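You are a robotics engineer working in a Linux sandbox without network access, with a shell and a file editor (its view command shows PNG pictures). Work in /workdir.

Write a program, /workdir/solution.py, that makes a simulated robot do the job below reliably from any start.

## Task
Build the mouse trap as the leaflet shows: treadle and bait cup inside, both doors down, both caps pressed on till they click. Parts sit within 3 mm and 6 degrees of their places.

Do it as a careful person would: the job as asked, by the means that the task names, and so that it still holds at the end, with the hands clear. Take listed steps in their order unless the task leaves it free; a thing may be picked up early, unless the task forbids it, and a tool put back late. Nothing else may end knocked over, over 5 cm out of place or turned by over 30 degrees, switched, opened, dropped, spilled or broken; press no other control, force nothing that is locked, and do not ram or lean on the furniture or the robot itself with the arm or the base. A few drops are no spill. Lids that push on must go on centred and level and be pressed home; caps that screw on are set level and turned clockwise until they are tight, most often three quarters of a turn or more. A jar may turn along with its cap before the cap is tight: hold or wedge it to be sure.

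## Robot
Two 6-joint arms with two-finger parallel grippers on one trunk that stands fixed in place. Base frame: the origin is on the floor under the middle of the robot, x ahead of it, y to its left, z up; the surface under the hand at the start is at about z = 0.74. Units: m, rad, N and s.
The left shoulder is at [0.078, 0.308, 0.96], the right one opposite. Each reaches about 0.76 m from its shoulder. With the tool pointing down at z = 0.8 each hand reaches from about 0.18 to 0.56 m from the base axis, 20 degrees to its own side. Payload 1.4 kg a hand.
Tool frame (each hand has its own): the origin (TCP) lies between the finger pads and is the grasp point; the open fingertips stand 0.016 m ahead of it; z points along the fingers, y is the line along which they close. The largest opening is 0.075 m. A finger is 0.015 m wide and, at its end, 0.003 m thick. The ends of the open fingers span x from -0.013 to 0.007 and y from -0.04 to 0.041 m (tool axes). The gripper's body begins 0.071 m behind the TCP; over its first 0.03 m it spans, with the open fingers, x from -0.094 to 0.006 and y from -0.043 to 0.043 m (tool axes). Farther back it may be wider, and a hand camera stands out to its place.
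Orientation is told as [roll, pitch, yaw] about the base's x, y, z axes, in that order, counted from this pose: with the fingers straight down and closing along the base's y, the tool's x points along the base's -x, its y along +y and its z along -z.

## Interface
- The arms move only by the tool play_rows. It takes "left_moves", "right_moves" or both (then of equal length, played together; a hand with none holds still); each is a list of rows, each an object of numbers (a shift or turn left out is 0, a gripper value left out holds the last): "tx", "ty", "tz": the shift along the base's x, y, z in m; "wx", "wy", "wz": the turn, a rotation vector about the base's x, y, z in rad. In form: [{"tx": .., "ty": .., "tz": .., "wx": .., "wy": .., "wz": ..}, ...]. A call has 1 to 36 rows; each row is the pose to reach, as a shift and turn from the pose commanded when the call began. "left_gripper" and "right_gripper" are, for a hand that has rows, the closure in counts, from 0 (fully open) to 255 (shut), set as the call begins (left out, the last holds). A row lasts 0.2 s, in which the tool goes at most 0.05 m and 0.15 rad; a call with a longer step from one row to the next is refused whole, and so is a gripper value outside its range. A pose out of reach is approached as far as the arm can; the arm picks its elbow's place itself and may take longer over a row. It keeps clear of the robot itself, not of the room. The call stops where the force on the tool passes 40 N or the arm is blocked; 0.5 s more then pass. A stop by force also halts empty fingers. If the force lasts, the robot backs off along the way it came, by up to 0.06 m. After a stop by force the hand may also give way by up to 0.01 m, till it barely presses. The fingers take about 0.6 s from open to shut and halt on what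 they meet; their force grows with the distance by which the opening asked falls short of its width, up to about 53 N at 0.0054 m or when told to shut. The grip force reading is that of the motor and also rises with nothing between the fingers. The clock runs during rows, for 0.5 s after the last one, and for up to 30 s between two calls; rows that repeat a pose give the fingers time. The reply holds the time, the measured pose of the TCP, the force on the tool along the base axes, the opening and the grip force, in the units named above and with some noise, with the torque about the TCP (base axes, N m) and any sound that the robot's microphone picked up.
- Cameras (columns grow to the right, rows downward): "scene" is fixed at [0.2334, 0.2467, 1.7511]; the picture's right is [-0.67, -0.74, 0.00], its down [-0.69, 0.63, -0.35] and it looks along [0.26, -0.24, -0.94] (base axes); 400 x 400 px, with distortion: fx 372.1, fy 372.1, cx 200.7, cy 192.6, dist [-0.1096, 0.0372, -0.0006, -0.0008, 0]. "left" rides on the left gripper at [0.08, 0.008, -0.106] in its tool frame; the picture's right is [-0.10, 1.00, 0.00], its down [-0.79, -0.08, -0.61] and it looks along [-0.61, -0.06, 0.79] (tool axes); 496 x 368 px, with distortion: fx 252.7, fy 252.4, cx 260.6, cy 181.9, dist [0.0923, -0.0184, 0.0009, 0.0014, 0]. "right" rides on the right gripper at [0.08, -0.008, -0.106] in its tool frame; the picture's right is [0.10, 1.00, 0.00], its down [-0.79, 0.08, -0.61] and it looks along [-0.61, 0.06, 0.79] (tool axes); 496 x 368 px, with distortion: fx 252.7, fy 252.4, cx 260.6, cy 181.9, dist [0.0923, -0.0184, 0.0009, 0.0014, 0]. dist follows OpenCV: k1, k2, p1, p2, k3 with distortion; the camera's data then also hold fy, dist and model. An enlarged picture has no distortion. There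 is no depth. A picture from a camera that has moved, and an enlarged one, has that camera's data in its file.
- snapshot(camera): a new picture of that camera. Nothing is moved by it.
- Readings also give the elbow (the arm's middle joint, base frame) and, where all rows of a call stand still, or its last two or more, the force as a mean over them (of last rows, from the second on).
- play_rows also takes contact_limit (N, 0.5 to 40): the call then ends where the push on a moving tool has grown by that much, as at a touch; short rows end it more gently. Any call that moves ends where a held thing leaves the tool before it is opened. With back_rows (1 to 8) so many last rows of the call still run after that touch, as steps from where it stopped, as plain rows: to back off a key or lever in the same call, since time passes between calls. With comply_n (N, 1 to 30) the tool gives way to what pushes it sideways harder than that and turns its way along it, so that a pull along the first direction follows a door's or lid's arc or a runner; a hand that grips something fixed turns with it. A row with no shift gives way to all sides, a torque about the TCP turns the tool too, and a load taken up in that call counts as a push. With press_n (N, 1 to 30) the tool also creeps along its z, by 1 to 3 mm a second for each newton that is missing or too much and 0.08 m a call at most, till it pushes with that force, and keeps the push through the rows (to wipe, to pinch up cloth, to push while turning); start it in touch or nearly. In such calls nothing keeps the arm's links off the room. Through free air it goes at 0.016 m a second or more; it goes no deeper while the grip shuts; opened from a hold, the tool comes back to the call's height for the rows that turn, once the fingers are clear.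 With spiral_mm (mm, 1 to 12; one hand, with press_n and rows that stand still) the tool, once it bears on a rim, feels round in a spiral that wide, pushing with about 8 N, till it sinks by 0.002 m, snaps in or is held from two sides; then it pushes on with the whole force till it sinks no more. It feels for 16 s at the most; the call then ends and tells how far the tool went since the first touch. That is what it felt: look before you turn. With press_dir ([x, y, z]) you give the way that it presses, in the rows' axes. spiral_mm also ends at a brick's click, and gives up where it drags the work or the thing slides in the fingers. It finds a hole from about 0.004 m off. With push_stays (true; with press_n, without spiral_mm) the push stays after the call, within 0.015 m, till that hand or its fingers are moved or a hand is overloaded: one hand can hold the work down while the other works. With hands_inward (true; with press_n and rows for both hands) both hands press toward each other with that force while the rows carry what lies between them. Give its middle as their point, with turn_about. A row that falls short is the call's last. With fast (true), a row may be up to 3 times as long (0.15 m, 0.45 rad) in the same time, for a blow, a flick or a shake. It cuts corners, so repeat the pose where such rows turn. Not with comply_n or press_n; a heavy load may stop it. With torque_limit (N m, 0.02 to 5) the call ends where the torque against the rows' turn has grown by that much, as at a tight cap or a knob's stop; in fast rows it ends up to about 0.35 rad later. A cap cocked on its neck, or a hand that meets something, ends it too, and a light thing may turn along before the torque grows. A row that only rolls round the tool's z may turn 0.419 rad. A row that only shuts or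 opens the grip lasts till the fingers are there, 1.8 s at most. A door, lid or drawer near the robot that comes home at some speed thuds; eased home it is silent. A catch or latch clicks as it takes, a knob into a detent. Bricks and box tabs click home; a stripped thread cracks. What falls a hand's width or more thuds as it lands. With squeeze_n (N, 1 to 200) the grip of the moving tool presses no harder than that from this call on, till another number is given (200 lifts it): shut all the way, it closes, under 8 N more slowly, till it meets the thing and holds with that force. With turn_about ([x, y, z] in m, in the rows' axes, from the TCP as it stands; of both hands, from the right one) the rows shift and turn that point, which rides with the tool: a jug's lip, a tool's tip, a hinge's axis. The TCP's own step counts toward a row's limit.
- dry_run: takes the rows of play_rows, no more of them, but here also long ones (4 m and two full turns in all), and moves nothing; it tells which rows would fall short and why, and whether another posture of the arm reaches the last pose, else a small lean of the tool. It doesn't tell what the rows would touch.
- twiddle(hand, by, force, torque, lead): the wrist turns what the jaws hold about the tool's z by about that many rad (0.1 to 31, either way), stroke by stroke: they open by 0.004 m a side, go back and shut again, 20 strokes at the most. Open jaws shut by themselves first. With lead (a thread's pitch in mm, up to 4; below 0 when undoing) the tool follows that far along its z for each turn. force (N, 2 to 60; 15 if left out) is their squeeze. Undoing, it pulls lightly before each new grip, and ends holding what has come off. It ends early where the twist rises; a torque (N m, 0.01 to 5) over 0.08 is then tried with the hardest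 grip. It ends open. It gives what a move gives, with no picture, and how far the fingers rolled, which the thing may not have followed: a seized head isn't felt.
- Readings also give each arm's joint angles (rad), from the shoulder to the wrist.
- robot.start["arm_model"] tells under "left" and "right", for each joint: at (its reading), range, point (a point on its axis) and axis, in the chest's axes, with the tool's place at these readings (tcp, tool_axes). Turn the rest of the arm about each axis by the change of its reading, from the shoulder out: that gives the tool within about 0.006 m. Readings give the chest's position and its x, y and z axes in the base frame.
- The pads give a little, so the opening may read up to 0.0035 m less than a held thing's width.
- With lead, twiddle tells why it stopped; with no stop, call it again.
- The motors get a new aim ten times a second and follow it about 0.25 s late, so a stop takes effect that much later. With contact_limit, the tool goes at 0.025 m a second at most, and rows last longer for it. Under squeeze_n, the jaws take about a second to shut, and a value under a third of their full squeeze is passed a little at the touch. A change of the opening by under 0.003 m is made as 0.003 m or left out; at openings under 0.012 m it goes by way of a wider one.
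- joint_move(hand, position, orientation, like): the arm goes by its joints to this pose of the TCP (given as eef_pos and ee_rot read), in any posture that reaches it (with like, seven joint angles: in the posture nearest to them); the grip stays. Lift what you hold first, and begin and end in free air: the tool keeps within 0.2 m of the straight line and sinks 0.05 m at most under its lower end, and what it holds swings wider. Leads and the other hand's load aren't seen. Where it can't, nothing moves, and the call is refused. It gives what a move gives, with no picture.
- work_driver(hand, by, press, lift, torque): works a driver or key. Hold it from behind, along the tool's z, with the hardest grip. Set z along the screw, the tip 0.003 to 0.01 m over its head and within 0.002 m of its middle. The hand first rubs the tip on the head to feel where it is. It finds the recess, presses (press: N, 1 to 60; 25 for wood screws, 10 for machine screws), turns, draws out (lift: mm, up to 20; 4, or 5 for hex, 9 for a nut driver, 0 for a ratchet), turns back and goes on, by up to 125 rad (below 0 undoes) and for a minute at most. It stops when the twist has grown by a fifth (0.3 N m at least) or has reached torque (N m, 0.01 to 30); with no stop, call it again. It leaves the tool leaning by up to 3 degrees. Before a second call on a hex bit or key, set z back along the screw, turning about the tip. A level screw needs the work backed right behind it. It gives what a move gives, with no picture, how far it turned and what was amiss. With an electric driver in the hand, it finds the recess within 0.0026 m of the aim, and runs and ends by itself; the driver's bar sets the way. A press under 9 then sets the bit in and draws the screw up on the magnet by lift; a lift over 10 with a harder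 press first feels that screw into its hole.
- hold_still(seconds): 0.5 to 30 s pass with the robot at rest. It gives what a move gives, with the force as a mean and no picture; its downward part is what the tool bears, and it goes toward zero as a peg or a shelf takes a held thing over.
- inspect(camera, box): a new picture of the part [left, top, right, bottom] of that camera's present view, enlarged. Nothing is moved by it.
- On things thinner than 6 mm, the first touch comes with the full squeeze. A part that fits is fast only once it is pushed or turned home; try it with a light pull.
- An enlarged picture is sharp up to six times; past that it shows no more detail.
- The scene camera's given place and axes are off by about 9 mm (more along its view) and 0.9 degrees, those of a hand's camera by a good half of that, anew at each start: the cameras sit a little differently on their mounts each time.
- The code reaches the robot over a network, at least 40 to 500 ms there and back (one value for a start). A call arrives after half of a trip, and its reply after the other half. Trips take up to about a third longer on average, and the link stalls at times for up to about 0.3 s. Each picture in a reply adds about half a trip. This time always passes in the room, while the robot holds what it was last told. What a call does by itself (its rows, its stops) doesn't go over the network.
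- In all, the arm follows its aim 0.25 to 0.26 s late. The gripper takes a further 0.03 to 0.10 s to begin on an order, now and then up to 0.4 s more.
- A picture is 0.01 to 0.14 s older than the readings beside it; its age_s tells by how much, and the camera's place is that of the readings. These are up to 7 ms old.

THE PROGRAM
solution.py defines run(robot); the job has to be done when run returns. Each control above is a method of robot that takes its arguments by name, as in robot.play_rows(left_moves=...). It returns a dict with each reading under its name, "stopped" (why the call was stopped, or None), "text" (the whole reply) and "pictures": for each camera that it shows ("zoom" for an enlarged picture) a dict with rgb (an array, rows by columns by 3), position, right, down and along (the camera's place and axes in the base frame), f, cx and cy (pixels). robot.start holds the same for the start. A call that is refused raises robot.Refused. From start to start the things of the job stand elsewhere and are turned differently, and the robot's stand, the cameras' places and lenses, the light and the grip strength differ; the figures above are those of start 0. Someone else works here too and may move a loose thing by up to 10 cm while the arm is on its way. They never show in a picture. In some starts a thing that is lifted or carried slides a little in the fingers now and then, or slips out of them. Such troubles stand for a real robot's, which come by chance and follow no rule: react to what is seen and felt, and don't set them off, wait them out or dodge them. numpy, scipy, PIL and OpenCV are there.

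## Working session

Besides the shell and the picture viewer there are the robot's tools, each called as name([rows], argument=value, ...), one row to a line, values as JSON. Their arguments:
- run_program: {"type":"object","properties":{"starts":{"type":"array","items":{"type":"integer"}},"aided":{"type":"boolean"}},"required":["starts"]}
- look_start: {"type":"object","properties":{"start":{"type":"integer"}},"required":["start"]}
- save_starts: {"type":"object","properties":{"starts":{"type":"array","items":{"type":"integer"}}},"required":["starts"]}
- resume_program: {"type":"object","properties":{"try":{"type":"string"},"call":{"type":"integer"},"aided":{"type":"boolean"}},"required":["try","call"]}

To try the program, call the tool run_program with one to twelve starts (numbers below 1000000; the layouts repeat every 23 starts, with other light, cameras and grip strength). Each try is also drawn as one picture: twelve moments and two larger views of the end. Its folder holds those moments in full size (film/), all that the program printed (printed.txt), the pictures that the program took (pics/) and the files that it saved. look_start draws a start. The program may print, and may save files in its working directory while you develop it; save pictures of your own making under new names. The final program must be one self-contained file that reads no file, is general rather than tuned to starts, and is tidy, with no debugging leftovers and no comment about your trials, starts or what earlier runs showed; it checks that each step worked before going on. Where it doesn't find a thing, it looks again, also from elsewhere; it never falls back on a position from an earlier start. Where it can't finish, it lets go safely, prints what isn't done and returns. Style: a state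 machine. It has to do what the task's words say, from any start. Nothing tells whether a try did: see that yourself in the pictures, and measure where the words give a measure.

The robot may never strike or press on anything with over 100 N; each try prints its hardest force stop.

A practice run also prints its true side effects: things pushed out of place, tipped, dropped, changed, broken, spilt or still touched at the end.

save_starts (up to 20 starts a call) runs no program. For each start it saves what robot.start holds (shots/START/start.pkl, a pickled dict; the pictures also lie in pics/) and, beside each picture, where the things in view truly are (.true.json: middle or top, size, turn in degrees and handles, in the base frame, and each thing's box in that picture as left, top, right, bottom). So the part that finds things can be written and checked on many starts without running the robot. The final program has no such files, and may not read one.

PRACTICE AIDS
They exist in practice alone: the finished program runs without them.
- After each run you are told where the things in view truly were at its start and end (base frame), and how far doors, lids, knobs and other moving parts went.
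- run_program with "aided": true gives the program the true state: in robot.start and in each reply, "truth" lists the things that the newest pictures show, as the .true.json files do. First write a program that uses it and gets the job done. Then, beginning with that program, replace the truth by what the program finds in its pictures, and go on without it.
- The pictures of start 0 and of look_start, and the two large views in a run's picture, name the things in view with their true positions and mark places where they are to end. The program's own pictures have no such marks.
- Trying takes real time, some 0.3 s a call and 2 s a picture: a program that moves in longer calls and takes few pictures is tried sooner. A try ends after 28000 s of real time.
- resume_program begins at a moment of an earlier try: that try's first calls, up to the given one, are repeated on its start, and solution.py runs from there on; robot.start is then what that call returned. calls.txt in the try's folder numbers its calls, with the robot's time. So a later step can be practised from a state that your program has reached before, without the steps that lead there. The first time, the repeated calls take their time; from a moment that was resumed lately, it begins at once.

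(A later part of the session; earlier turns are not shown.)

```bash
cd /workdir; cat src/h_plan.py src/i_eyes.py
```

```text
# ---------------------------------------------------------------- planning

DETOUR = 2.5


def way_up(hand, tool, rise, height, slant):
    """Joint angles from a tool pose up by height, or None.

    Above rise the hand backs off by that share of its lean, and it may be drawn in to stay in reach.
    """
    inward, way = unit((arm_base(hand.name) - tool[:3, 3]) * [1, 1, 0]), []
    back = -slant * tool[:3, 2] * [1, 1, 0] / max(-tool[2, 2], 0.6)
    for dz in np.r_[np.linspace(0, rise, int(rise / 0.025) + 2), np.linspace(rise, height, 5)[1:]]:
        pulls = np.arange(0, 0.1 if dz > rise else 0.001, 0.005)
        q = inverse(hand.name, np.array([shift(*(pull * inward + (dz - rise) * (dz > rise) * back + dz * Z)) @ tool
                                         for pull in pulls]))
        if not hand.allows(q).any():
            return None
        way.append(q[np.argmax(hand.allows(q))])
    return way


def rise_at(kind, seat=None):
    """How far a thing has to go straight up to be well clear of where it stands."""
    return seat.gate + 0.02 if seat else 0.04 if kind is DOOR else 0.025


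class Hold:
    """A hand holding a thing at pose T by a grip.

    opening is that of the fingers before or after, way leads up from there, and blockers are in the way.
    """

    def __init__(self, hand, thing, grip, T, seat, opening, way, blockers):
        self.hand, self.thing, self.grip, self.T, self.seat = hand, thing, grip, T, seat
        self.opening, self.way, self.blockers, self.cost = opening, way, blockers, grip.cost + DETOUR * len(blockers)
        self.rise, self.upper, self.local = rise_at(thing.kind, seat), way[-4:], None


class Planner:
    """Chooses the next thing to move, as a pair of holds: where it is taken and where it is put."""

    def __init__(self, world, hands):
        self.world, self.hands = world, hands
        self.failed, self.board_moves = [], 0

    def strains(self, hand, kind, poses, grip, seat=None):
        """The strain of holding a thing at each pose, in each of its like turns."""
        tools = poses[..., None, :, :] @ kind.turns @ grip.G
        return np.maximum(hand.strain(tools), hand.strain(shift(z=rise_at(kind, seat)) @ tools))

    def hidden(self, hold):
        """The share of the held thing that the hand's camera does not see, just above its place."""
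        thing, T = hold.thing, shift(z=hold.seat.gate - 0.004 if hold.seat else 0.004) @ hold.T
        points = apply(T, thing.shape.points[::len(thing.shape.points) // 20 + 1])
        camera, lens = T @ hold.grip.G @ hold.hand.mount(), hold.hand.lens
        eye, hidden = camera[:3, 3], ~lens.shows(lens.pixels(apply(inv(camera), points)), 10)
        for other in self.world.things:
            if other is not thing and other.kind is not RACK and np.linalg.norm(other.T[:2, 3] - T[:2, 3]) < 0.2:
                hidden |= other.shape.hides(apply(inv(other.T), eye), apply(inv(other.T), points))
        return hidden.mean()

    def hold_at(self, hand, thing, grip, T, seat):
        """The hold on the thing at just this pose; None if it is out of reach or something fixed is in the way."""
        world, tool, rise = self.world, T @ grip.G, rise_at(thing.kind, seat)
        least = snug(thing.shape, grip)
        if least > OPEN - 7 * MM:
            return None
        opening = np.clip(least + (10 if seat else 19) * MM, 13 * MM, OPEN)
        gripper, movable = gripper_shape(opening), set(world.of(*PARTS)) - set(world.of(DOOR))
        height = max(rise + 0.01, SAFE_Z - min(lowest(gripper, tool), lowest(thing.shape, T)))
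        swung_to = tool @ inv(grip.after.G)
        found = []
        for slant in (0.7, 0):
            way = way_up(hand, tool, rise, height, slant)
            if way is None:
                continue
            hit = {one for q in way for one in world.in_way(hand.name, q, [(gripper, np.eye(4))], [thing], -MM * bool(seat))}
            hit |= {one for one in world.things if grip.after is not grip and one is not thing
                    and not apart(thing.shape, swung_to, one.shape, one.T, 2 * MM)}
            if hit <= movable:
                found.append(Hold(hand, thing, grip, T, seat, opening, way, [one for one in world.things if one in hit]))
                if not hit:
                    break
        return min(found, key=lambda hold: hold.cost, default=None)

    def hold(self, hand, thing, grip, T, seat=None):
        """The best hold with this hand and grip on the thing at pose T or a like one, or None."""
        strains, best = self.strains(hand, thing.kind, T, grip, seat), None
        for k in np.argsort(strains)[:12]:
            if strains[k] + grip.cost >= (best.cost - 0.1 if best else np.inf):
                break
            hold = self.hold_at(hand, thing, grip, T @ thing.kind.turns[k], seat)
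            if hold:
                apart_from = [gap(tool, hold.T @ grip.G) for one, tool in self.failed if one is hand]
                hold.cost += strains[k] + 3 * self.hidden(hold) + sum(d < 0.02 and a < 0.15 for d, a in apart_from)
                best = hold if not best or hold.cost < best.cost else best
        return best

    def holds(self, thing, T, seat=None, slack=2.2):
        """The holds on the thing at pose T that are within slack of the best one, best first."""
        tries = [(self.strains(hand, thing.kind, T, grip, seat).min() + grip.cost, hand, grip)
                 for hand in self.hands for grip in thing.kind.grips if not seat or grip.after is grip]
        found, best = [], np.inf
        for least, hand, grip in sorted(tries, key=lambda one: one[0]):
            if least >= best + slack:
                break
            hold = self.hold(hand, thing, grip, T, seat)
            if hold:
                found, best = found + [hold], min(best, hold.cost)
        return sorted(found, key=lambda hold: hold.cost)

    def viewpoints(self, hand, points, count, other):
        """Postures in which the hand's camera sees the points above the fingers, near by and unlike each other."""
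        q = np.random.default_rng(0).uniform((-0.8, -0.6, 0.9, -0.3, 1.0, -1.6), (1.5, 1.2, 2.6, 1.4, 2.15, 1.6), (40000, 6))
        tools = forward(hand.name, q)
        cameras = tools @ hand.mount()
        C = (points - cameras[:, None, :3, 3]) @ cameras[:, :3, :3]
        uv = hand.lens.pixels(C)
        good = (hand.lens.shows(uv, 25).all(1) & (uv[..., 1].mean(1) < hand.lens.centre[1] - 25)
                & (tools[:, 2, 3] > SAFE_Z + 0.08) & (tools[:, 2, 2] < -0.6))
        q, distance, novelty = q[good], np.linalg.norm(C[good].mean(1), axis=1), np.full(good.sum(), 1.5)
        while count and np.isfinite(novelty).any():
            k = np.argmax(novelty - 3 * distance)
            novelty[k] = -np.inf
            if (not self.world.in_way(hand.name, q[k], BARE_HAND, margin=0.05)
                    and self.world.route(hand, q[k], other) is not None):
                yield q[k]
                count, novelty = count - 1, np.minimum(novelty, np.linalg.norm((q - q[k]) * [1.5, 1, 1, 1, 1.5, 0.6], axis=1))

    def spots(self, kind, yaws):
        """Poses all over the table."""
        x, y, yaw = np.meshgrid(np.arange(0.2, 0.72, 0.025), np.arange(-0.6, 0.6, 0.025), yaws)
        poses = turn(2, yaw.ravel())
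        poses[:, :3, 3] = np.c_[x.ravel(), y.ravel(), np.full(x.size, kind.rest)]
        return poses[np.minimum(*self.world.table.inside(poses[:, :3, 3])) > 0.04]

    def set_down(self, picks, onward=(), reserved=()):
        """The best of the picks with a hold on a free spot from which one of the onward holds can follow."""
        thing, best = picks[0].thing, (np.inf, None, None)
        kind, world, picks, onward = thing.kind, self.world, picks[:8], (onward or picks)[:8]
        spots = self.spots(kind, [0] if kind.round else np.arange(0, 360 / kind.folds, 30) * DEG)
        room = world.room(kind.shape, spots, [one for one in world.things + list(reserved) if one is not thing])
        spots, room = spots[room > 0.025], room[room > 0.025]
        crowd = 12 * np.maximum(0.11 - room, 0) + 0.5 * np.linalg.norm(spots[:, :2, 3] - thing.T[:2, 3], axis=1)
        there, on = (np.array([hold.cost + self.strains(hold.hand, kind, spots, hold.grip.after).min(1)
                               + hold.grip.after.cost for hold in holds]) for holds in (picks, onward))
        estimates = crowd + there.min(0) + on.min(0)
        for n in np.argsort(estimates)[:200]:
            if estimates[n] >= best[0] - 0.2:
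                break
            pick, last = picks[np.argmin(there[:, n])], onward[np.argmin(on[:, n])]
            place = self.hold(pick.hand, thing, pick.grip.after, spots[n])
            again = place and not place.blockers and self.hold(last.hand, thing, last.grip.after, spots[n])
            if again:
                best = min(best, (crowd[n] + pick.cost + place.cost + again.cost + last.cost, pick, place),
                           key=lambda option: option[0])
        return best

    def cleared(self, pick, place, depth=2):
        """The move itself, or the one that first takes a loose thing out of its way."""
        for hold in (pick, place):
            if hold.blockers:
                space = Thing(Kind("hand", gripper_shape(hold.opening)), hold.T @ hold.grip.G)
                return self.aside(hold.blockers[0], [space], depth)
        return pick, place

    def aside(self, thing, reserved, depth=2):
        picks = self.holds(thing, thing.T)
        _, pick, place = self.set_down(picks, (), reserved) if picks and depth else (None, None, None)
        return pick and self.cleared(pick, place, depth - 1)

    def part_move(self, seat):
        """The next move that brings a part to this seat, or nearer to it; None if there is none."""
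        options, things = [], self.world.of(seat.kind)
        for thing in things:
            T = self.world.board.T @ seat.T
            picks = self.holds(thing, thing.T, None, np.inf if seat.kind is DOOR else 2.2)
            places = self.holds(thing, T, seat, np.inf if seat.kind is DOOR else 2.2)
            direct = [(pick.cost + place.cost, pick, place) for pick in picks for place in places
                      if pick.hand is place.hand and pick.grip.after is place.grip]
            options += direct
            if picks and places and seat.kind is not DOOR and all(option[0] > DETOUR + 0.5 for option in direct):
                cost, pick, place = self.set_down(picks, places)
                options += [(cost + DETOUR, pick, place)] if pick else []
        moves = (self.cleared(pick, place) for _, pick, place in sorted(options, key=lambda option: option[0])[:4])
        move = next(filter(None, moves), None)
        if move:
            move[1].local = inv(self.world.board.T) @ move[1].T
        return move

    def board_costs(self, poses):
        """An estimate of how awkward the rest of the work is with the board at each of these poses."""
        total = np.zeros(len(poses))
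        for seat in self.world.open_seats():
            kind, best = seat.kind, np.full(len(poses), 12.0)
            if kind not in (GUIDE, TUNNEL, DOOR, HANDLE):
                continue
            starts = np.array([thing.T for thing in self.world.of(kind)])
            for hand in self.hands:
                for grip in kind.grips:
                    if grip.after is grip and grip.cost < 1.15:
                        pick = self.strains(hand, kind, starts, grip).min(1).mean() + grip.cost
                        pick = pick if kind is DOOR else min(pick, DETOUR + 1)
                        place = self.strains(hand, kind, poses @ seat.T, grip, seat).min(1) + grip.cost
                        best = np.minimum(best, pick + 1.5 * place)
            total += best
        return total

    def board_move(self, worth):
        """A move that brings the board to a place that is better by more than worth, or makes room there."""
        world, board = self.world, self.world.board
        now = self.board_costs(board.T[None])[0] - worth
        if now < 0 or self.board_moves > 2:
            return None
        spots = self.spots(BOARD, yaw_of(board.T) + np.arange(-90, 91, 15) * DEG)
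        spots = spots[np.hypot(spots[:, 0, 3], spots[:, 1, 3]) < 0.58]
        spots = spots[world.room(board.shape, spots, world.of(FRAME, RACK, LEAFLET)) > 0.02]
        costs = (self.board_costs(spots) + 3 * np.linalg.norm(spots[:, :2, 3] - board.T[:2, 3], axis=1)
                 + np.array([abs(yaw_of(inv(board.T) @ T)) for T in spots]))
        spots, costs, loose = spots[costs < now], costs[costs < now], world.of(*PARTS)
        room = np.array([world.room(board.shape, spots, [thing]) for thing in loose])
        costs += np.where(room < 0.014, DETOUR, 15 * np.maximum(0.035 - room, 0)).sum(0)
        picks = self.holds(board, board.T, None, 1.2) if (costs < now).any() else []
        for n in np.argsort(costs)[:40 if picks else 0]:
            if costs[n] >= now:
                break
            usable = [(pick.cost + self.strains(pick.hand, BOARD, spots[n], pick.grip)[0], pick)
                      for pick in picks]
            for cost, pick in sorted(usable, key=lambda option: option[0])[:3]:
                place = self.hold(pick.hand, board, pick.grip, spots[n])
                if place:
                    crowding = [thing for thing, distance in zip(loose, room[:, n]) if distance < 0.014]
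                    move = self.aside(crowding[0], [Thing(BOARD, spots[n])]) if crowding else self.cleared(pick, place)
                    if move:
                        return move
        return None

    def next_move(self):
        return (not self.world.built and self.board_move(DETOUR) or self.part_move(self.world.open_seats()[0])
                or self.world.of(TUNNEL) and self.board_move(0.5) or None)


# ---------------------------------------------------------------- looking

GOOD_FIT = 0.45
FINE, COARSE = (5, 3.5, 2.5, 1.5, 1), (12, 10, 8, 6, 4, 2.5, 1.5, 1)
HALF_TURN = turn(2, np.pi)


def levelled(kind, T):
    return flat(*T[:2, 3], kind.rest, yaw_of(T))


def best_of(matches):
    return max(matches, key=lambda match: match.quality * min(1, match.count / 12))


def track(views, shape, T, prior, screens, reach, widths=FINE):
    """The better of the fits from the expected pose and from the likeliest place within reach of it."""
    view = views[0]
    offset, _ = slide(view, shape, T, min(reach * view.f / max(apply(T, shape.middle)[2], 0.1), 150), screens,
                      2.0 if widths is FINE else 3.0)
    starts = [T] + [swung(view, shape, T, offset)] * bool(np.linalg.norm(offset) > 2)
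    return best_of([fit(views, shape, start, prior, screens, widths, T) for start in starts])


class Eyes:
    """Keeps the world and the calibration in step with what the cameras show."""

    def __init__(self, robot, world, hands, calibration):
        self.robot, self.world, self.hands, self.calibration = robot, world, hands, calibration

    def scene_view(self):
        whole = self.robot.snapshot(camera="scene")["pictures"]["scene"]
        size = np.tile(whole["rgb"].shape[1::-1], 2)
        boxes = [(size * [x, y, x + 6, y + 6] // 16).tolist() for y in (0, 5, 10) for x in (0, 5, 10)]
        view = stitched(whole, [self.robot.inspect(camera="scene", box=box)["pictures"]["zoom"] for box in boxes])
        camera = self.calibration.scene()
        self.world.table.take_in(View(whole), camera)
        view.blind |= silhouette(view, FRAME.shape.corners[:1], inv(camera))
        for hand in self.hands:
            blind_arm(view, camera, hand.name, hand.joints())
        return view, camera

    def hand_view(self, hand):
        view = hand.picture()
        fingers = silhouette(view, gripper_shape(hand.width, False).corners, inv(hand.mount()))
        view.blind |= cv2.dilate(fingers, np.ones((11, 11)))
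        return view, hand.camera()

    def screens(self, hand, *skip):
        """All that may hide something from the hand's camera."""
        back = inv(hand.camera())
        if hand.load:
            hand.load.T = hand.tool() @ hand.hold
        return [(gripper_shape(hand.width, False), inv(hand.mount()), MM)] + [
            (thing.shape, back @ thing.T, 0.5 * MM) for thing in self.world.things[1:] if thing not in skip]

    def find_bench(self, view, camera):
        """Finds the leaflet and the board in a view of the scene camera."""
        world, calibration = self.world, self.calibration
        sight = Sight(view, camera, world.table)
        leaflet = sight.search(LEAFLET)
        if leaflet is not None:
            world.things = [thing for thing in world.things if thing.kind is not LEAFLET]
            world.add(LEAFLET, leaflet)
            sight.cover(LEAFLET.shape, leaflet)
        board = None if world.board else sight.search(BOARD)
        if board is not None:
            calibration.set_board(levelled(BOARD, board), 0.05)
            expected = calibration.expect(lambda: inv(calibration.scene()) @ calibration.board())
            calibration.absorb(expected, fit([view], BOARD.shape, expected[0], np.linalg.inv(expected[2])))
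            world.board = world.add(BOARD, calibration.board())

    def audit(self, view, camera, things):
        """Forgets those of the things in whose place the bare table shows."""
        sight = Sight(view, camera, self.world.table, self.world.of(LEAFLET, BOARD))
        for thing in things:
            if sight.bare(thing):
                self.world.forget(thing)

    def take_stock(self, view, camera):
        """Searches a view for the parts that are missing."""
        world = self.world
        sight = Sight(view, camera, world.table, world.of(LEAFLET, BOARD, *PARTS) + world.ghosts)
        for kind in PARTS:
            while kind in world.missing() and (T := sight.search(kind)) is not None:
                sight.cover(kind.shape, world.add(kind, levelled(kind, T)).T)
            for rack in world.of(RACK) if kind is DOOR else ():
                sight.cover(rack.shape, rack.T)

    def measure_fingers(self, hand, reach):
        """Learns from the fingers in the picture how the camera sits on the hand."""
        shape = finger_outline(hand.width)
        view = hand.picture(apply(hand.tool(), shape.points), 30)
        expected = T, _, S = self.calibration.expect(lambda: inv(hand.mount()))
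        start = glided(view, shape, T, slide(view, shape, T, reach)[0], Z)
        match = fit([view], shape, start, np.linalg.inv(S), (), (8, 5, 3, 2, 1.2, 1) if reach > 5 else (3, 2, 1.2, 1), T)
        if match.quality > 0.3:
            self.calibration.absorb(expected, match)

    def expect_board(self, hand):
        return self.calibration.expect(lambda: inv(hand.camera()) @ self.calibration.board(), hand.name)

    def measure_board(self, hand, views, reach=0.01, learn=True):
        """The board's pose as the hand sees it, or None. Without learn the arm may be bent by a push."""
        board, screens = self.world.board, self.screens(hand, self.world.board)
        expected = T, _, S = self.expect_board(hand)
        slack = carried(inv(T) @ inv(hand.mount()))
        slack = 0 if learn else slack @ np.linalg.inv(belief(3, 0.7)) @ slack.T
        match = track(views, board.shape, T, np.linalg.inv(S + slack), screens, reach, FINE if reach < 0.02 else COARSE)
        if match.quality < GOOD_FIT or match.count < 30:
            return None
        seen = hand.camera() @ match.T
        if learn:
            surprise = log6(inv(T) @ match.T)
            match.chi = surprise @ np.linalg.solve(S, surprise)
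            if match.chi > 40:
                self.calibration.loosen_board(np.linalg.norm(surprise[:3]) + MM)
                expected = self.expect_board(hand)
                match = fit(views, board.shape, match.T, np.linalg.inv(expected[2]), screens, mean=T)
            self.calibration.absorb(expected, match)
            board.T = self.calibration.board()
            seen = hand.camera() @ match.T
        return seen

    def measure_loose(self, hand, thing):
        """The pose of a thing on the table as the hand sees it from near by, or None."""
        view = hand.picture(apply(thing.T, thing.shape.hull), 25)
        if thing is self.world.board:
            return self.measure_board(hand, [view])
        camera, screens = hand.camera(), self.screens(hand, thing)
        prior = on_table(thing.T, 4, 0.5 if thing.kind.round else 4)
        match = track([view], thing.shape, inv(camera) @ thing.T, prior, screens, 6 * MM)
        if thing.kind.folds == 1:
            other = track([view], thing.shape, match.T @ HALF_TURN, prior, screens, 3 * MM)
            match = other if other.quality > match.quality + 0.05 else match
        if match.quality < GOOD_FIT:
            return None
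        self.world.move(thing, levelled(thing.kind, camera @ match.T))
        return camera @ match.T

    def find_again(self, hand, thing):
        """Looks for a part in and round the place where it was last seen; tells whether it is found."""
        world, kind = self.world, thing.kind
        view, camera = self.hand_view(hand)
        screens, back = self.screens(hand, thing, thing.stand), inv(camera)
        known = [one for one in world.of(LEAFLET, BOARD, *PARTS) if one is not thing]
        places = [thing.T, Sight(view, camera, world.table, known).search(kind)]
        matches = [track([view], thing.shape, back @ T, on_table(T, 5, 0.5 if kind.round else 5), screens, 8 * MM)
                   for T in places if T is not None]
        matches[0].quality += 0.05
        match = best_of(matches)
        self.audit(view, camera, [one for one in self.near(thing.T) if one is not thing])
        if match.quality < GOOD_FIT:
            return False
        T = levelled(kind, camera @ match.T)
        world.move(thing, min(T @ kind.turns, key=lambda like: gap(like, thing.T)[1]))
        return self.measure_loose(hand, thing) is not None or gap(thing.T, places[0])[0] > 0.02

    def near(self, T):
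        return [one for one in self.world.of(*PARTS) if np.linalg.norm(one.T[:2, 3] - T[:2, 3]) < 0.16]

    def measure_held(self, hand):
        """Measures how the thing sits in the fingers; returns the picture."""
        thing, mount = hand.load, hand.mount()
        view = hand.picture(apply(hand.tool() @ hand.hold, thing.shape.hull), 40)
        screens, (mean, prior) = self.screens(hand, thing), hand.held
        match = fit([view], thing.shape, inv(mount) @ hand.hold, prior, screens, FINE, inv(mount) @ mean)
        if match.quality < max(GOOD_FIT, thing.quality - 0.12):
            wide = in_fingers(hand.hold, 6, 12)
            slips = [PAD @ exp6([x * MM, 0, z * MM, 0, angle * DEG, 0]) @ inv(PAD) @ hand.hold
                     for x, z in ((0, 0), (0, 4), (0, 8), (4, 2), (-4, 2)) for angle in (0, -7, 7, -16, 16)]
            other = best_of([fit([view], thing.shape, inv(mount) @ T, wide, screens, (8, 5, 3, 1.5, 1)) for T in slips])
            if other.quality > max(GOOD_FIT, match.quality + 0.08):
                match, hand.held = other, (mount @ other.T, in_fingers(mount @ other.T, 2, 4))
        thing.quality = match.quality
        if match.quality > 0.3:
            hand.hold = mount @ match.T
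        return view

    def measure_built(self, hand, kind, local, rest):
        """The pose on the board of a part that should be at local, or None; rest is the board without it."""
        board = self.world.board
        views = [hand.picture(apply(board.T @ local, kind.shape.hull), 40), hand.picture()]
        board.shape = joined([(rest, np.eye(4)), (kind.shape, local)])
        seen = self.measure_board(hand, views)
        board.shape = rest
        if seen is None:
            return None
        T = inv(hand.camera()) @ seen
        prior = belief((2, 2, 1.5), (2, 2, 0.5 if kind.round else 3))
        match = track(views[:1], kind.shape, T @ local, prior, self.screens(hand, board) + [(rest, T, 0)], 5 * MM)
        return inv(T) @ match.T if match.quality > GOOD_FIT else None
```

```bash
cd /workdir; cat src/j_job.py; cat dev/hook.py dev/trace.py dev/ed.py dev/ov.py dev/rp.py
```

```text
# ---------------------------------------------------------------- the state machine

MOST_TROUBLES, MOST_PLANS = 14, 50
HEADINGS = {"left": (0, 0.5, 1.0), "right": (0, 0.5)}


def resting(heading):
    return np.r_[heading, REST[1:]]


def offset(shape, A, B):
    """How far the lower corners of a shape lie apart at two poses: sideways at most, and in height on average."""
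    foot = shape.hull[shape.hull[:, 2] < shape.low[2] + 3 * MM]
    if np.ptp(foot, axis=0).max() < 0.03:
        foot = foot.mean(0, keepdims=True)
    d = apply(A, foot) - apply(B, foot)
    return np.linalg.norm(d[:, :2], axis=1).max(), d[:, 2].mean()


class Job:
    """Each state is a method that returns the next state. A state that cannot go on raises Trouble."""

    def __init__(self, robot):
        self.robot, self.world = robot, World()
        self.calibration = Calibration(View(robot.start["pictures"]["scene"]).T)
        self.hands = [Hand(robot, name, self.calibration) for name in SIDE]
        self.eyes = Eyes(robot, self.world, self.hands, self.calibration)
        self.planner = Planner(self.world, self.hands)
        self.pick = self.place = self.goal = None
        self.troubles = self.jams = self.plans = 0

    def run(self):
        state = self.locate
        while state:
            try:
                state = state()
            except (Trouble, self.robot.Refused) as trouble:
                print(f"{state.__name__}: {trouble}")
                self.troubles += 1
                state = self.recover if self.troubles <= MOST_TROUBLES else self.give_up

    # ------------------------------------------------------------ moves that several states share

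    def other(self, hand):
        return self.hands[hand is self.hands[0]]

    def travel(self, hand, goal):
        way = self.world.route(hand, goal, self.other(hand))
        if way is None:
            raise Trouble("there is no clear way")
        hand.travel(way, 0.025 if hand.load else 0.04)

    def park(self, hand, heading=None):
        """Draws the arm in, turned to that heading or else as far outward as the walls allow."""
        for heading in (-0.7, -0.35, 0) if heading is None else (heading,):
            if not self.world.board or not self.world.in_way(hand.name, resting(heading), BARE_HAND, margin=0.04):
                break
        if np.abs(hand.joints() - resting(heading)).max() < 0.12:
            return
        if self.world.board:
            self.travel(hand, resting(heading))
        else:
            hand.travel([resting(heading)], 0.04)

    def scene_views(self):
        """Views of the scene camera, the arms standing each time where they hide least of what is not yet seen."""
        eye = self.calibration.scene()[:3, 3]
        x, y = np.mgrid[0.2:0.72:0.03, -0.5:0.55:0.03].reshape(2, -1)
        rays = unit(np.c_[x, y, np.full(len(x), TABLE_Z)] - eye)
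        for _ in range(3):
            unseen = np.zeros(len(rays), bool)
            for hand in self.hands:
                centres = balls(hand.name, np.array([resting(heading) for heading in HEADINGS[hand.name]]))
                hidden = (np.linalg.norm(np.cross(centres[:, :, None] - eye, rays), axis=-1) < RADII[:, None] + 0.03).any(1)
                best = np.argmin(hidden.sum(1))
                self.park(hand, HEADINGS[hand.name][best])
                unseen |= hidden[best]
            yield self.eyes.scene_view()
            rays = rays[unseen]

    def hand_views(self):
        """Views of the hands' cameras over all of the table."""
        for hand in self.hands:
            self.park(self.other(hand))
            for x, y in (0.35, 0.12), (0.6, 0.12), (0.55, 0.4), (0.28, 0.45):
                patch = np.array([(x + dx, y * SIDE[hand.name] + dy, TABLE_Z) for dx in (-0.1, 0.1) for dy in (-0.15, 0.15)])
                for q in self.planner.viewpoints(hand, patch, 1, self.other(hand)):
                    self.travel(hand, q)
                    yield self.eyes.hand_view(hand)

    def sight_goal(self, learn=True):
        """Measures the held thing and the board, and from them where the thing has to go."""
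        hand = self.place.hand
        seen = self.eyes.measure_board(hand, [hand.picture(), self.eyes.measure_held(hand)], learn=learn)
        if seen is None:
            raise Trouble("the board is not seen")
        self.goal = seen @ self.place.local

    def off_goal(self):
        hand = self.place.hand
        return offset(hand.load.shape, hand.tool() @ hand.hold, self.goal)

    # ------------------------------------------------------------ getting to know the table

    def locate(self):
        for view, camera in self.scene_views():
            self.eyes.find_bench(view, camera)
            if self.world.board and self.world.of(LEAFLET):
                return self.calibrate
        raise Trouble("the board or the leaflet is not found")

    def calibrate(self):
        board = self.world.board
        for hand in self.hands:
            self.park(self.other(hand))
            for k, width in enumerate((OPEN, 0.05, 0.025)):
                hand.grip(width)
                self.eyes.measure_fingers(hand, 3 if k else 50)
            good = 0
            for q in self.planner.viewpoints(hand, apply(board.T, board.shape.corners[0]), 9, self.other(hand)):
                self.travel(hand, q)
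                view = hand.picture(apply(board.T, board.shape.hull), 20 if good > 1 else 60)
                good += self.eyes.measure_board(hand, [view], 0.1) is not None
                if good == 5:
                    break
            if good < 3:
                raise Trouble("the hand's camera does not find the board")
        self.world.table.start_anew()
        views = self.scene_views()
        view, camera = next(views)
        self.eyes.find_bench(view, camera)
        self.eyes.take_stock(view, camera)
        return self.survey

    def survey(self):
        for views in self.scene_views(), self.hand_views():
            while self.world.missing() and (lookout := next(views, None)):
                self.eyes.take_stock(*lookout)
        if self.world.missing():
            self.world.ghosts = []
            raise Trouble("not found: " + ", ".join(kind.name for kind in self.world.missing()))
        return self.plan

    # ------------------------------------------------------------ moving one thing

    def plan(self):
        if not self.world.open_seats():
            return self.review
        if self.world.missing():
            return self.survey
        self.plans += 1
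        move = self.plans < MOST_PLANS and self.planner.next_move()
        if not move:
            raise Trouble(f"no way to fetch the {self.world.open_seats()[0].kind.name}")
        self.pick, self.place = move
        return self.approach

    def approach(self):
        pick, hand, thing = self.pick, self.pick.hand, self.pick.thing
        self.world.move(thing, pick.T)
        self.park(self.other(hand))
        hand.grip(pick.opening)
        self.travel(hand, pick.way[-1])
        if thing is self.world.board:
            if self.eyes.measure_board(hand, [hand.picture()], 0.1) is None:
                raise Trouble("the board is not seen")
        elif not self.eyes.find_again(hand, thing):
            self.world.forget(thing)
            raise Trouble(f"the {thing.kind.name} is not where it was")
        distance, angle = gap(thing.T, pick.T)
        if distance > 8 * MM or angle > 10 * DEG or self.world.missing():
            return self.plan
        return self.grasp

    def grasp(self):
        pick, hand, thing = self.pick, self.pick.hand, self.pick.thing
        above, seen, via = shift(z=pick.rise), thing.T, pick.upper[::-1]
        for _ in range(4):
            hand.settle(above @ seen @ pick.grip.G, via)
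            seen, via = self.eyes.measure_loose(hand, thing), []
            if seen is None:
                raise Trouble(f"the {thing.kind.name} is not seen")
            if gap(thing.T, pick.T)[1] > 20 * DEG:
                return self.withdraw
            if gap(hand.tool(), above @ seen @ pick.grip.G)[0] < 1.5 * MM:
                break
        goal = seen @ pick.grip.G
        if hand.lower(goal, 12) > 3 * MM:
            raise Trouble(f"the fingers do not get down to the {thing.kind.name}")
        hand.grip(0, thing.kind.squeeze)
        if not -4.5 * MM < hand.width - pick.grip.width < 2.5 * MM:
            raise Trouble(f"the fingers do not hold the {thing.kind.name} as they should")
        slip = log6(inv(hand.tool() @ PAD) @ goal @ PAD) * [1, 0, 1, 0, 1, 0]
        hand.take(thing, PAD @ exp6(slip) @ inv(PAD) @ inv(pick.grip.after.G))
        return self.lift

    def withdraw(self):
        self.pick.hand.travel(self.pick.upper, 0.02)
        return self.plan

    def lift(self):
        pick, hand = self.pick, self.pick.hand
        hand.travel(hand.line(shift(z=pick.rise) @ hand.tool()), 0.006, pick.upper)
        self.eyes.measure_held(hand)
        return self.carry

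    def carry(self):
        place, hand = self.place, self.place.hand
        self.travel(hand, place.way[-1])
        self.jams = 0
        if not place.seat:
            return self.set_down
        if self.eyes.measure_board(hand, [hand.picture()], 0.1) is None:
            raise Trouble("the board is not seen")
        self.eyes.measure_held(hand)
        self.goal = self.world.board.T @ place.local
        hand.settle(shift(z=place.rise - 0.005) @ self.goal @ inv(hand.hold), place.upper[::-1])
        self.sight_goal()
        return self.line_up

    def set_down(self):
        place, hand = self.place, self.place.hand
        self.eyes.measure_held(hand)
        hand.settle(shift(z=place.rise) @ place.T @ inv(hand.hold), place.upper[::-1])
        self.eyes.measure_held(hand)
        hand.lower(shift(z=-2 * MM) @ place.T @ inv(hand.hold), 9)
        return self.release

    def line_up(self):
        place, hand = self.place, self.place.hand
        for attempt in range(6):
            hand.settle(shift(z=place.seat.gate) @ self.goal @ inv(hand.hold))
            self.sight_goal()
            if self.off_goal()[0] < (0.5 + 0.1 * attempt) * MM:
                break
        return self.insert

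    def insert(self):
        place, hand = self.place, self.place.hand
        hand.follow(hand.line(shift(z=-2 * MM) @ self.goal @ inv(hand.hold)), 0.005, contact_limit=10)
        self.sight_goal(learn=False)
        if place.seat.kind is CAP:
            return self.press
        for _ in range(2):
            height = self.off_goal()[1]
            if height < 1.5 * MM:
                return self.release
            hand.push(min(height, 4 * MM) + MM, 10)
            self.sight_goal(learn=False)
        if self.off_goal()[1] < 2 * MM:
            return self.release
        self.jams += 1
        if self.jams > 4:
            raise Trouble(f"the {place.seat.kind.name} does not go into its place")
        hand.travel(hand.line(shift(z=place.seat.gate + 4 * MM - self.off_goal()[1]) @ hand.tool()), 0.006)
        self.calibration.loosen_board(MM)
        self.sight_goal()
        return self.line_up

    def press(self):
        hand = self.place.hand
        for _ in range(8):
            hand.push(5 * MM, 30)
            self.sight_goal(learn=False)
            if "click" in hand.text:
                break
        return self.release

    def release(self):
        place, hand, thing = self.place, self.place.hand, self.place.thing
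        hand.relax()
        thing.T = levelled(thing.kind, hand.tool() @ hand.hold)
        hand.load = None
        hand.grip(place.opening)
        hand.travel(hand.line(shift(z=0.03) @ hand.tool()), 0.006)
        if place.seat:
            return self.check
        hand.travel(place.upper, 0.02)
        if thing is self.world.board:
            self.planner.board_moves += 1
            self.calibration.set_board(thing.T, 4 * MM)
            self.eyes.measure_board(hand, [hand.picture()], 0.03)
        else:
            self.eyes.find_again(hand, thing)
        return self.plan

    def check(self):
        place, hand, thing, world = self.place, self.place.hand, self.place.thing, self.world
        world.forget(thing)
        self.calibration.loosen_board(0.3 * MM)
        local = self.eyes.measure_built(hand, thing.kind, place.local, world.board.shape)
        hand.travel(hand.line(shift(z=max(place.rise - 0.03, 0)) @ hand.tool()), 0.01, place.upper)
        if local is None:
            raise Trouble(f"the {thing.kind.name} is not seen in its place")
        distance, angle = gap(local, place.local)
        if distance > 2.5 * MM or angle > 5 * DEG:
            raise Trouble(f"the {thing.kind.name} does not sit in its place")
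        world.build_in(thing, place.seat, place.local)
        return self.plan

    # ------------------------------------------------------------ ending

    def review(self):
        for hand in self.hands:
            self.park(hand)
        print("The trap is built.")

    def recover(self):
        return self.give_up

    def give_up(self):
        print("Not built in:", ", ".join(seat.kind.name for seat in self.world.open_seats()))


def run(robot):
    Job(robot).run()

# ======================================================== development hook (not part of the final program)
import pickle as _pk, os as _os, time as _tm, traceback as _tb
np.set_printoptions(precision=4, suppress=True, linewidth=200)
class _Rec:
    def __init__(s, robot):
        s._r = robot; s.start = robot.start; s.Refused = robot.Refused; s.n = 0; s.truth = robot.start.get('truth')
        s.f = open('log.pks', 'wb'); s._put('start', {}, robot.start)
    def _put(s, name, k, r):
        if isinstance(r, dict):
            r = dict(r); r['pictures'] = {c: {**p, 'rgb': cv2.imencode('.png', p['rgb'], [cv2.IMWRITE_PNG_COMPRESSION, 1])[1].tobytes()} for c, p in r.get('pictures', {}).items()}
        _pk.dump((name, k, r), s.f); s.f.flush()
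    def __getattr__(s, name):
        def call(**k):
            s.n += 1; _G['n'] = s.n
            try: r = getattr(s._r, name)(**k)
            except s.Refused as e:
                s._put(name, k, 'refused: ' + str(e)); note('REFUSED', name, e); raise
            s._put(name, k, r)
            if r.get('truth'): s.truth = r['truth']
            if 'time' in r: _G['t'] = r['time']
            if r.get('stopped'): note('STOP', r['stopped'][:110])
            extra = {a: b for a, b in r.items() if not a.startswith(('left_', 'right_', 'chest', 'stop', 'time', 'text', 'pictures', 'truth')) and 'times; it has' not in a and 'joints allow' not in a and a != 'taken'}
            if extra: note('EXTRA', str(extra)[:300])
            return r
        return call
_G = {'n': 0, 't': 0, 'f': None, 'k': 0}
def note(*a):
    if _G['f'] is None: _G['f'] = open('notes.txt', 'w')
    print('[%d %.0fs]' % (_G['n'], _G['t']), *a, file=_G['f'], flush=True)
def mmdeg(T):
    d = log6(T) if np.ndim(T) == 2 else T
    return '(%.2f %.2f %.2f | %.2f %.2f %.2f)' % (*(d[:3] / MM), *(d[3:] / DEG))
_run = run
def run(robot):
    t0 = _tm.process_time()
    try: _run(robot if isinstance(robot, _Rec) or type(robot).__name__ == "Replay" else _Rec(robot))
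    except Exception:
        note(_tb.format_exc()); print(_tb.format_exc()[-600:])
    print('calls', _G['n'], 'cpu %.0f' % (_tm.process_time() - t0))

# ---- tracing
import functools as _ft
_G['shots'] = []; _G['truth'] = {}
def _draw(view, shape, T, screens, T0=None):
    im = np.ascontiguousarray(np.clip(view.rgb[:, :, ::-1] * 1.4, 0, 255).astype(np.uint8))
    i, X_, uv, n, _ = outline(view, shape, T, screens)
    for p, m in zip(uv, n):
        t = np.array([-m[1], m[0]]) * 0.7
        cv2.line(im, tuple(np.rint((p - t) * 16).astype(int).tolist()), tuple(np.rint((p + t) * 16).astype(int).tolist()), (255, 0, 255), 1, cv2.LINE_AA, 4)
    return np.ascontiguousarray(im[::-1, ::-1])
_fit = fit
def fit(views, shape, T, prior, screens=(), widths=(4, 2.5, 1.5, 1), mean=None):
    m = _fit(views, shape, T, prior, screens, widths, mean)
    m.dbg = (views, shape, screens, T if mean is None else mean); _G['last'] = m
    return m
_best = best_of
def best_of(ms):
    m = _best(ms); _G['last'] = m; _G['all'] = ms
    return m
def _shot(tag):
    m = _G.get('last')
    if m is None: return ''
    views, shape, screens, mean = m.dbg
    _os.makedirs('ov', exist_ok=True); _G['k'] += 1
    im = _draw(views[0], shape, m.T, screens)
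    cv2.putText(im, '%d c%d %s q%.2f' % (_G['k'], _G['n'], tag, m.quality), (4, 16), 0, 0.5, (0, 255, 255), 1, cv2.LINE_AA)
    cv2.imwrite('ov/%03d.jpg' % _G['k'], im, [cv2.IMWRITE_JPEG_QUALITY, 88])
    sd = np.sqrt(np.diag(np.linalg.inv(m.information)))
    return '#%d q%.2f n%d d%s sd(%.1f %.1f %.1f|%.1f %.1f %.1f)' % (_G['k'], m.quality, m.count, mmdeg(inv(mean) @ m.T), *(sd[:3] / MM), *(sd[3:] / DEG))
def _wrap(cls, name, after):
    f = getattr(cls, name)
    @_ft.wraps(f)
    def g(self, *a, **k):
        r = f(self, *a, **k); after(self, r, *a, **k); return r
    setattr(cls, name, g)
def _truth(job_robot, kind, T):
    c = [t for t in (job_robot.truth or []) if t['name'].split()[-1] == kind.name]
    if not c: return ''
    p = apply(T, kind.shape.middle)
    t = min(c, key=lambda t: np.hypot(*(p[:2] - t['centre'][:2]))); f = 360 / kind.folds
    return ' truth%s yaw%.0f' % (np.round((p - t['centre']) / MM, 1), (yaw_of(T) / DEG - t['yaw'] + f / 2) % f - f / 2)
_wrap(Eyes, 'measure_fingers', lambda s, r, h, reach: note(' fingers', _shot('fingers')))
_wrap(Eyes, 'measure_board', lambda s, r, h, *a, **k: note(' board', _shot('board'), 'chi%.0f' % getattr(_G['last'], 'chi', -1), 'FAIL' if r is None else _truth(s.robot, BOARD, r)))
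_wrap(Eyes, 'measure_loose', lambda s, r, h, th: th.kind is BOARD or note(' loose', _shot('loose'), 'FAIL' if r is None else _truth(s.robot, th.kind, r)))
_wrap(Eyes, 'measure_held', lambda s, r, h: note(' held', _shot('held'), 'w%.1f' % (h.width / MM), _truth(s.robot, h.load.kind, h.tool() @ h.hold)))
_wrap(Eyes, 'measure_built', lambda s, r, h, kind, local, rest: note(' built', _shot('built'), 'FAIL' if r is None else mmdeg(inv(local) @ r)))
_wrap(Eyes, 'take_stock', lambda s, r, *a: note(' stock', [t.kind.name + _truth(s.robot, t.kind, t.T) for t in s.world.of(*PARTS)], 'missing', [k.name for k in s.world.missing()]))
_wrap(World, 'forget', lambda s, r, th: note(' forget', th.kind.name))
_wrap(Hand, 'settle', lambda s, r, T, via=(): note(' settle', mmdeg(np.r_[s.tool()[:3, 3] - T[:3, 3], log6(inv(T) @ s.tool())[3:]]), 'lag', np.round(s.lag * 1e3)))
_wrap(Hand, 'lower', lambda s, r, T, limit: note(' lower %.1f' % (r / MM), mmdeg(np.r_[s.tool()[:3, 3] - T[:3, 3], log6(inv(T) @ s.tool())[3:]])))
_wrap(Hand, 'grip', lambda s, r, w, *a: note(' grip %.1f -> %.1f' % (w / MM, s.width / MM)))
_rd = Hand.read
def _read(s, reply):
    _rd(s, reply); s.force = reply.get(s.name + '_ft_force')
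Hand.read = _read
_wrap(Job, 'sight_goal', lambda s, r, **k: note('  off', mmdeg(inv(s.goal) @ s.place.hand.tool() @ s.place.hand.hold), 'side %.2f up %.2f' % tuple(np.array(s.off_goal()) / MM), 'F', s.place.hand.force))
def _mv(s, r):
    if r: note('MOVE', r[0].thing.kind.name, r[0].hand.name, 'lean %.0f' % (np.arccos(-r[0].grip.G[2, 2]) / DEG), 'w%.0f' % (r[0].grip.width / MM), 'cost %.1f %.1f' % (r[0].cost, r[1].cost), r[0].T[:2, 3], '->', 'seat' if r[1].seat else r[1].T[:2, 3])
_wrap(Planner, 'next_move', _mv)
def _state(name):
    f = getattr(Job, name)
    @_ft.wraps(f)
    def g(self):
        note(name.upper(), 'cpu %.0f' % _tm.process_time())
        try: return f(self)
        except Trouble as t: note('TROUBLE', t); raise
    setattr(Job, name, g)
import re as _re, inspect as _ins
for _n, _f in list(vars(Job).items()):
    if callable(_f) and _f.__code__.co_argcount == 1 and not hasattr(_f, '__wrapped__') and _n not in ('run', 'off_goal') and not _ins.isgeneratorfunction(_f): _state(_n)
def sub(f,a,b,n=1):
    f=f if '/' in f else [x for x in __import__('glob').glob('/workdir/src/*.py') if x.split('/')[-1].startswith(f)][0]
    s=open(f).read()
    assert s.count(a)>=1,(f,a)
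    assert n==0 or s.count(a)==1,('many',f,a)
    open(f,'w').write(s.replace(a,b))
def between(f,a,b,new):
    f=f if '/' in f else [x for x in __import__('glob').glob('/workdir/src/*.py') if x.split('/')[-1].startswith(f)][0]
    s=open(f).read();i=s.index(a);j=s.index(b,i) if b else len(s)
    open(f,'w').write(s[:i]+new+s[j:])
import sys,cv2,glob,numpy as np
run=glob.glob('/workdir/runs/*'+sys.argv[1])[-1] if not sys.argv[1][0]=='/' else sys.argv[1]
run=sorted(glob.glob('/workdir/runs/*'+sys.argv[1]))[-1] if not sys.argv[1][0]=='/' else sys.argv[1]
ks=[]
for a in sys.argv[2:]:
    ks+=list(range(int(a.split('-')[0]),int(a.split('-')[-1])+1))
ims=[cv2.imread(f'{run}/ov/{k:03d}.jpg') for k in ks];ims=[cv2.resize(i,(496,369)) for i in ims if i is not None]
n=3 if len(ims)>4 else 2
if len(ims)<=2: ims=[cv2.resize(i,None,fx=1.5,fy=1.5,interpolation=cv2.INTER_CUBIC) for i in ims];n=len(ims)
while len(ims)%n: ims.append(ims[0]*0)
cv2.imwrite('/workdir/dev/o.png',np.vstack([np.hstack(ims[k:k+n]) for k in range(0,len(ims),n)]))
"""replay: python dev/rp.py RUN  -> RUN/fits.pkl with the inputs of every traced fit"""
import os,sys,pickle,glob
os.environ["OMP_NUM_THREADS"]=os.environ["OPENBLAS_NUM_THREADS"]="1"
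_run_dir=sorted(glob.glob('/workdir/runs/*'+sys.argv[1]))[-1]
os.makedirs('/tmp/rp',exist_ok=True);os.chdir('/tmp/rp')
exec(compile(open(_run_dir+'/solution.py').read(),_run_dir+'/solution.py','exec'))
def _records():
    f=open(_run_dir+'/log.pks','rb')
    while True:
        try: name,k,r=pickle.load(f)
        except Exception: return
        if isinstance(r,dict):
            for p in r.get('pictures',{}).values(): p['rgb']=cv2.imdecode(np.frombuffer(p['rgb'],np.uint8),1)
        yield name,k,r
class _End(BaseException): pass
class Replay:
    class Refused(Exception): pass
    def __init__(s): s.it=_records();s.start=next(s.it)[2];s.truth=s.start.get('truth')
    def __getattr__(s,name):
        def call(**k):
            rec=next(s.it,None)
            if rec is None or rec[0]!=name or _G['n']>=_last: raise _End
            _G['n']+=1;r=rec[2]
            if isinstance(r,str): raise s.Refused(r)
            if r.get('truth'): s.truth=r['truth']
            if 'time' in r: _G['t']=r['time']
            return r
        return call
_last=int(sys.argv[2]) if len(sys.argv)>2 else 1e9
_out=[];_shot0=_shot;_job=[]
_init=Job.__init__
def _i(s,r): _job.append(s);_init(s,r)
Job.__init__=_i
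def _shot(tag):
    r=_shot0(tag);m=_G.get('last');j=_job[0]
    if m is not None and tag in('held','loose','built'):
        views,shape,screens,mean=m.dbg;h=j.pick.hand
        kind=[k.name for k in PARTS if k.shape is shape]
        def ref(s):
            for k in PARTS+(BOARD,RACK,LEAFLET):
                if k.shape is s: return k.name
            return ('built',[(seat.kind.name,T) for seat,T in j.world.built.items()]) if hasattr(s,'points') else ('gripper',h.width)
        v=views[0]
        _out.append(dict(k=_G['k'],n=_G['n'],tag=tag,kind=kind[0] if kind else '',png=cv2.imencode('.png',v.rgb)[1].tobytes(),f=v.f,centre=v.centre,T=m.T,mean=mean,camera=h.camera(),mount=h.mount(),screens=[(ref(s),T,g) for s,T,g in screens],q=m.quality,run=_run_dir))
    return r
try: run(Replay())
except _End: print('ended at',_G['n'])
pickle.dump(_out,open(_run_dir+'/fits.pkl','wb'));print(len(_out))
```

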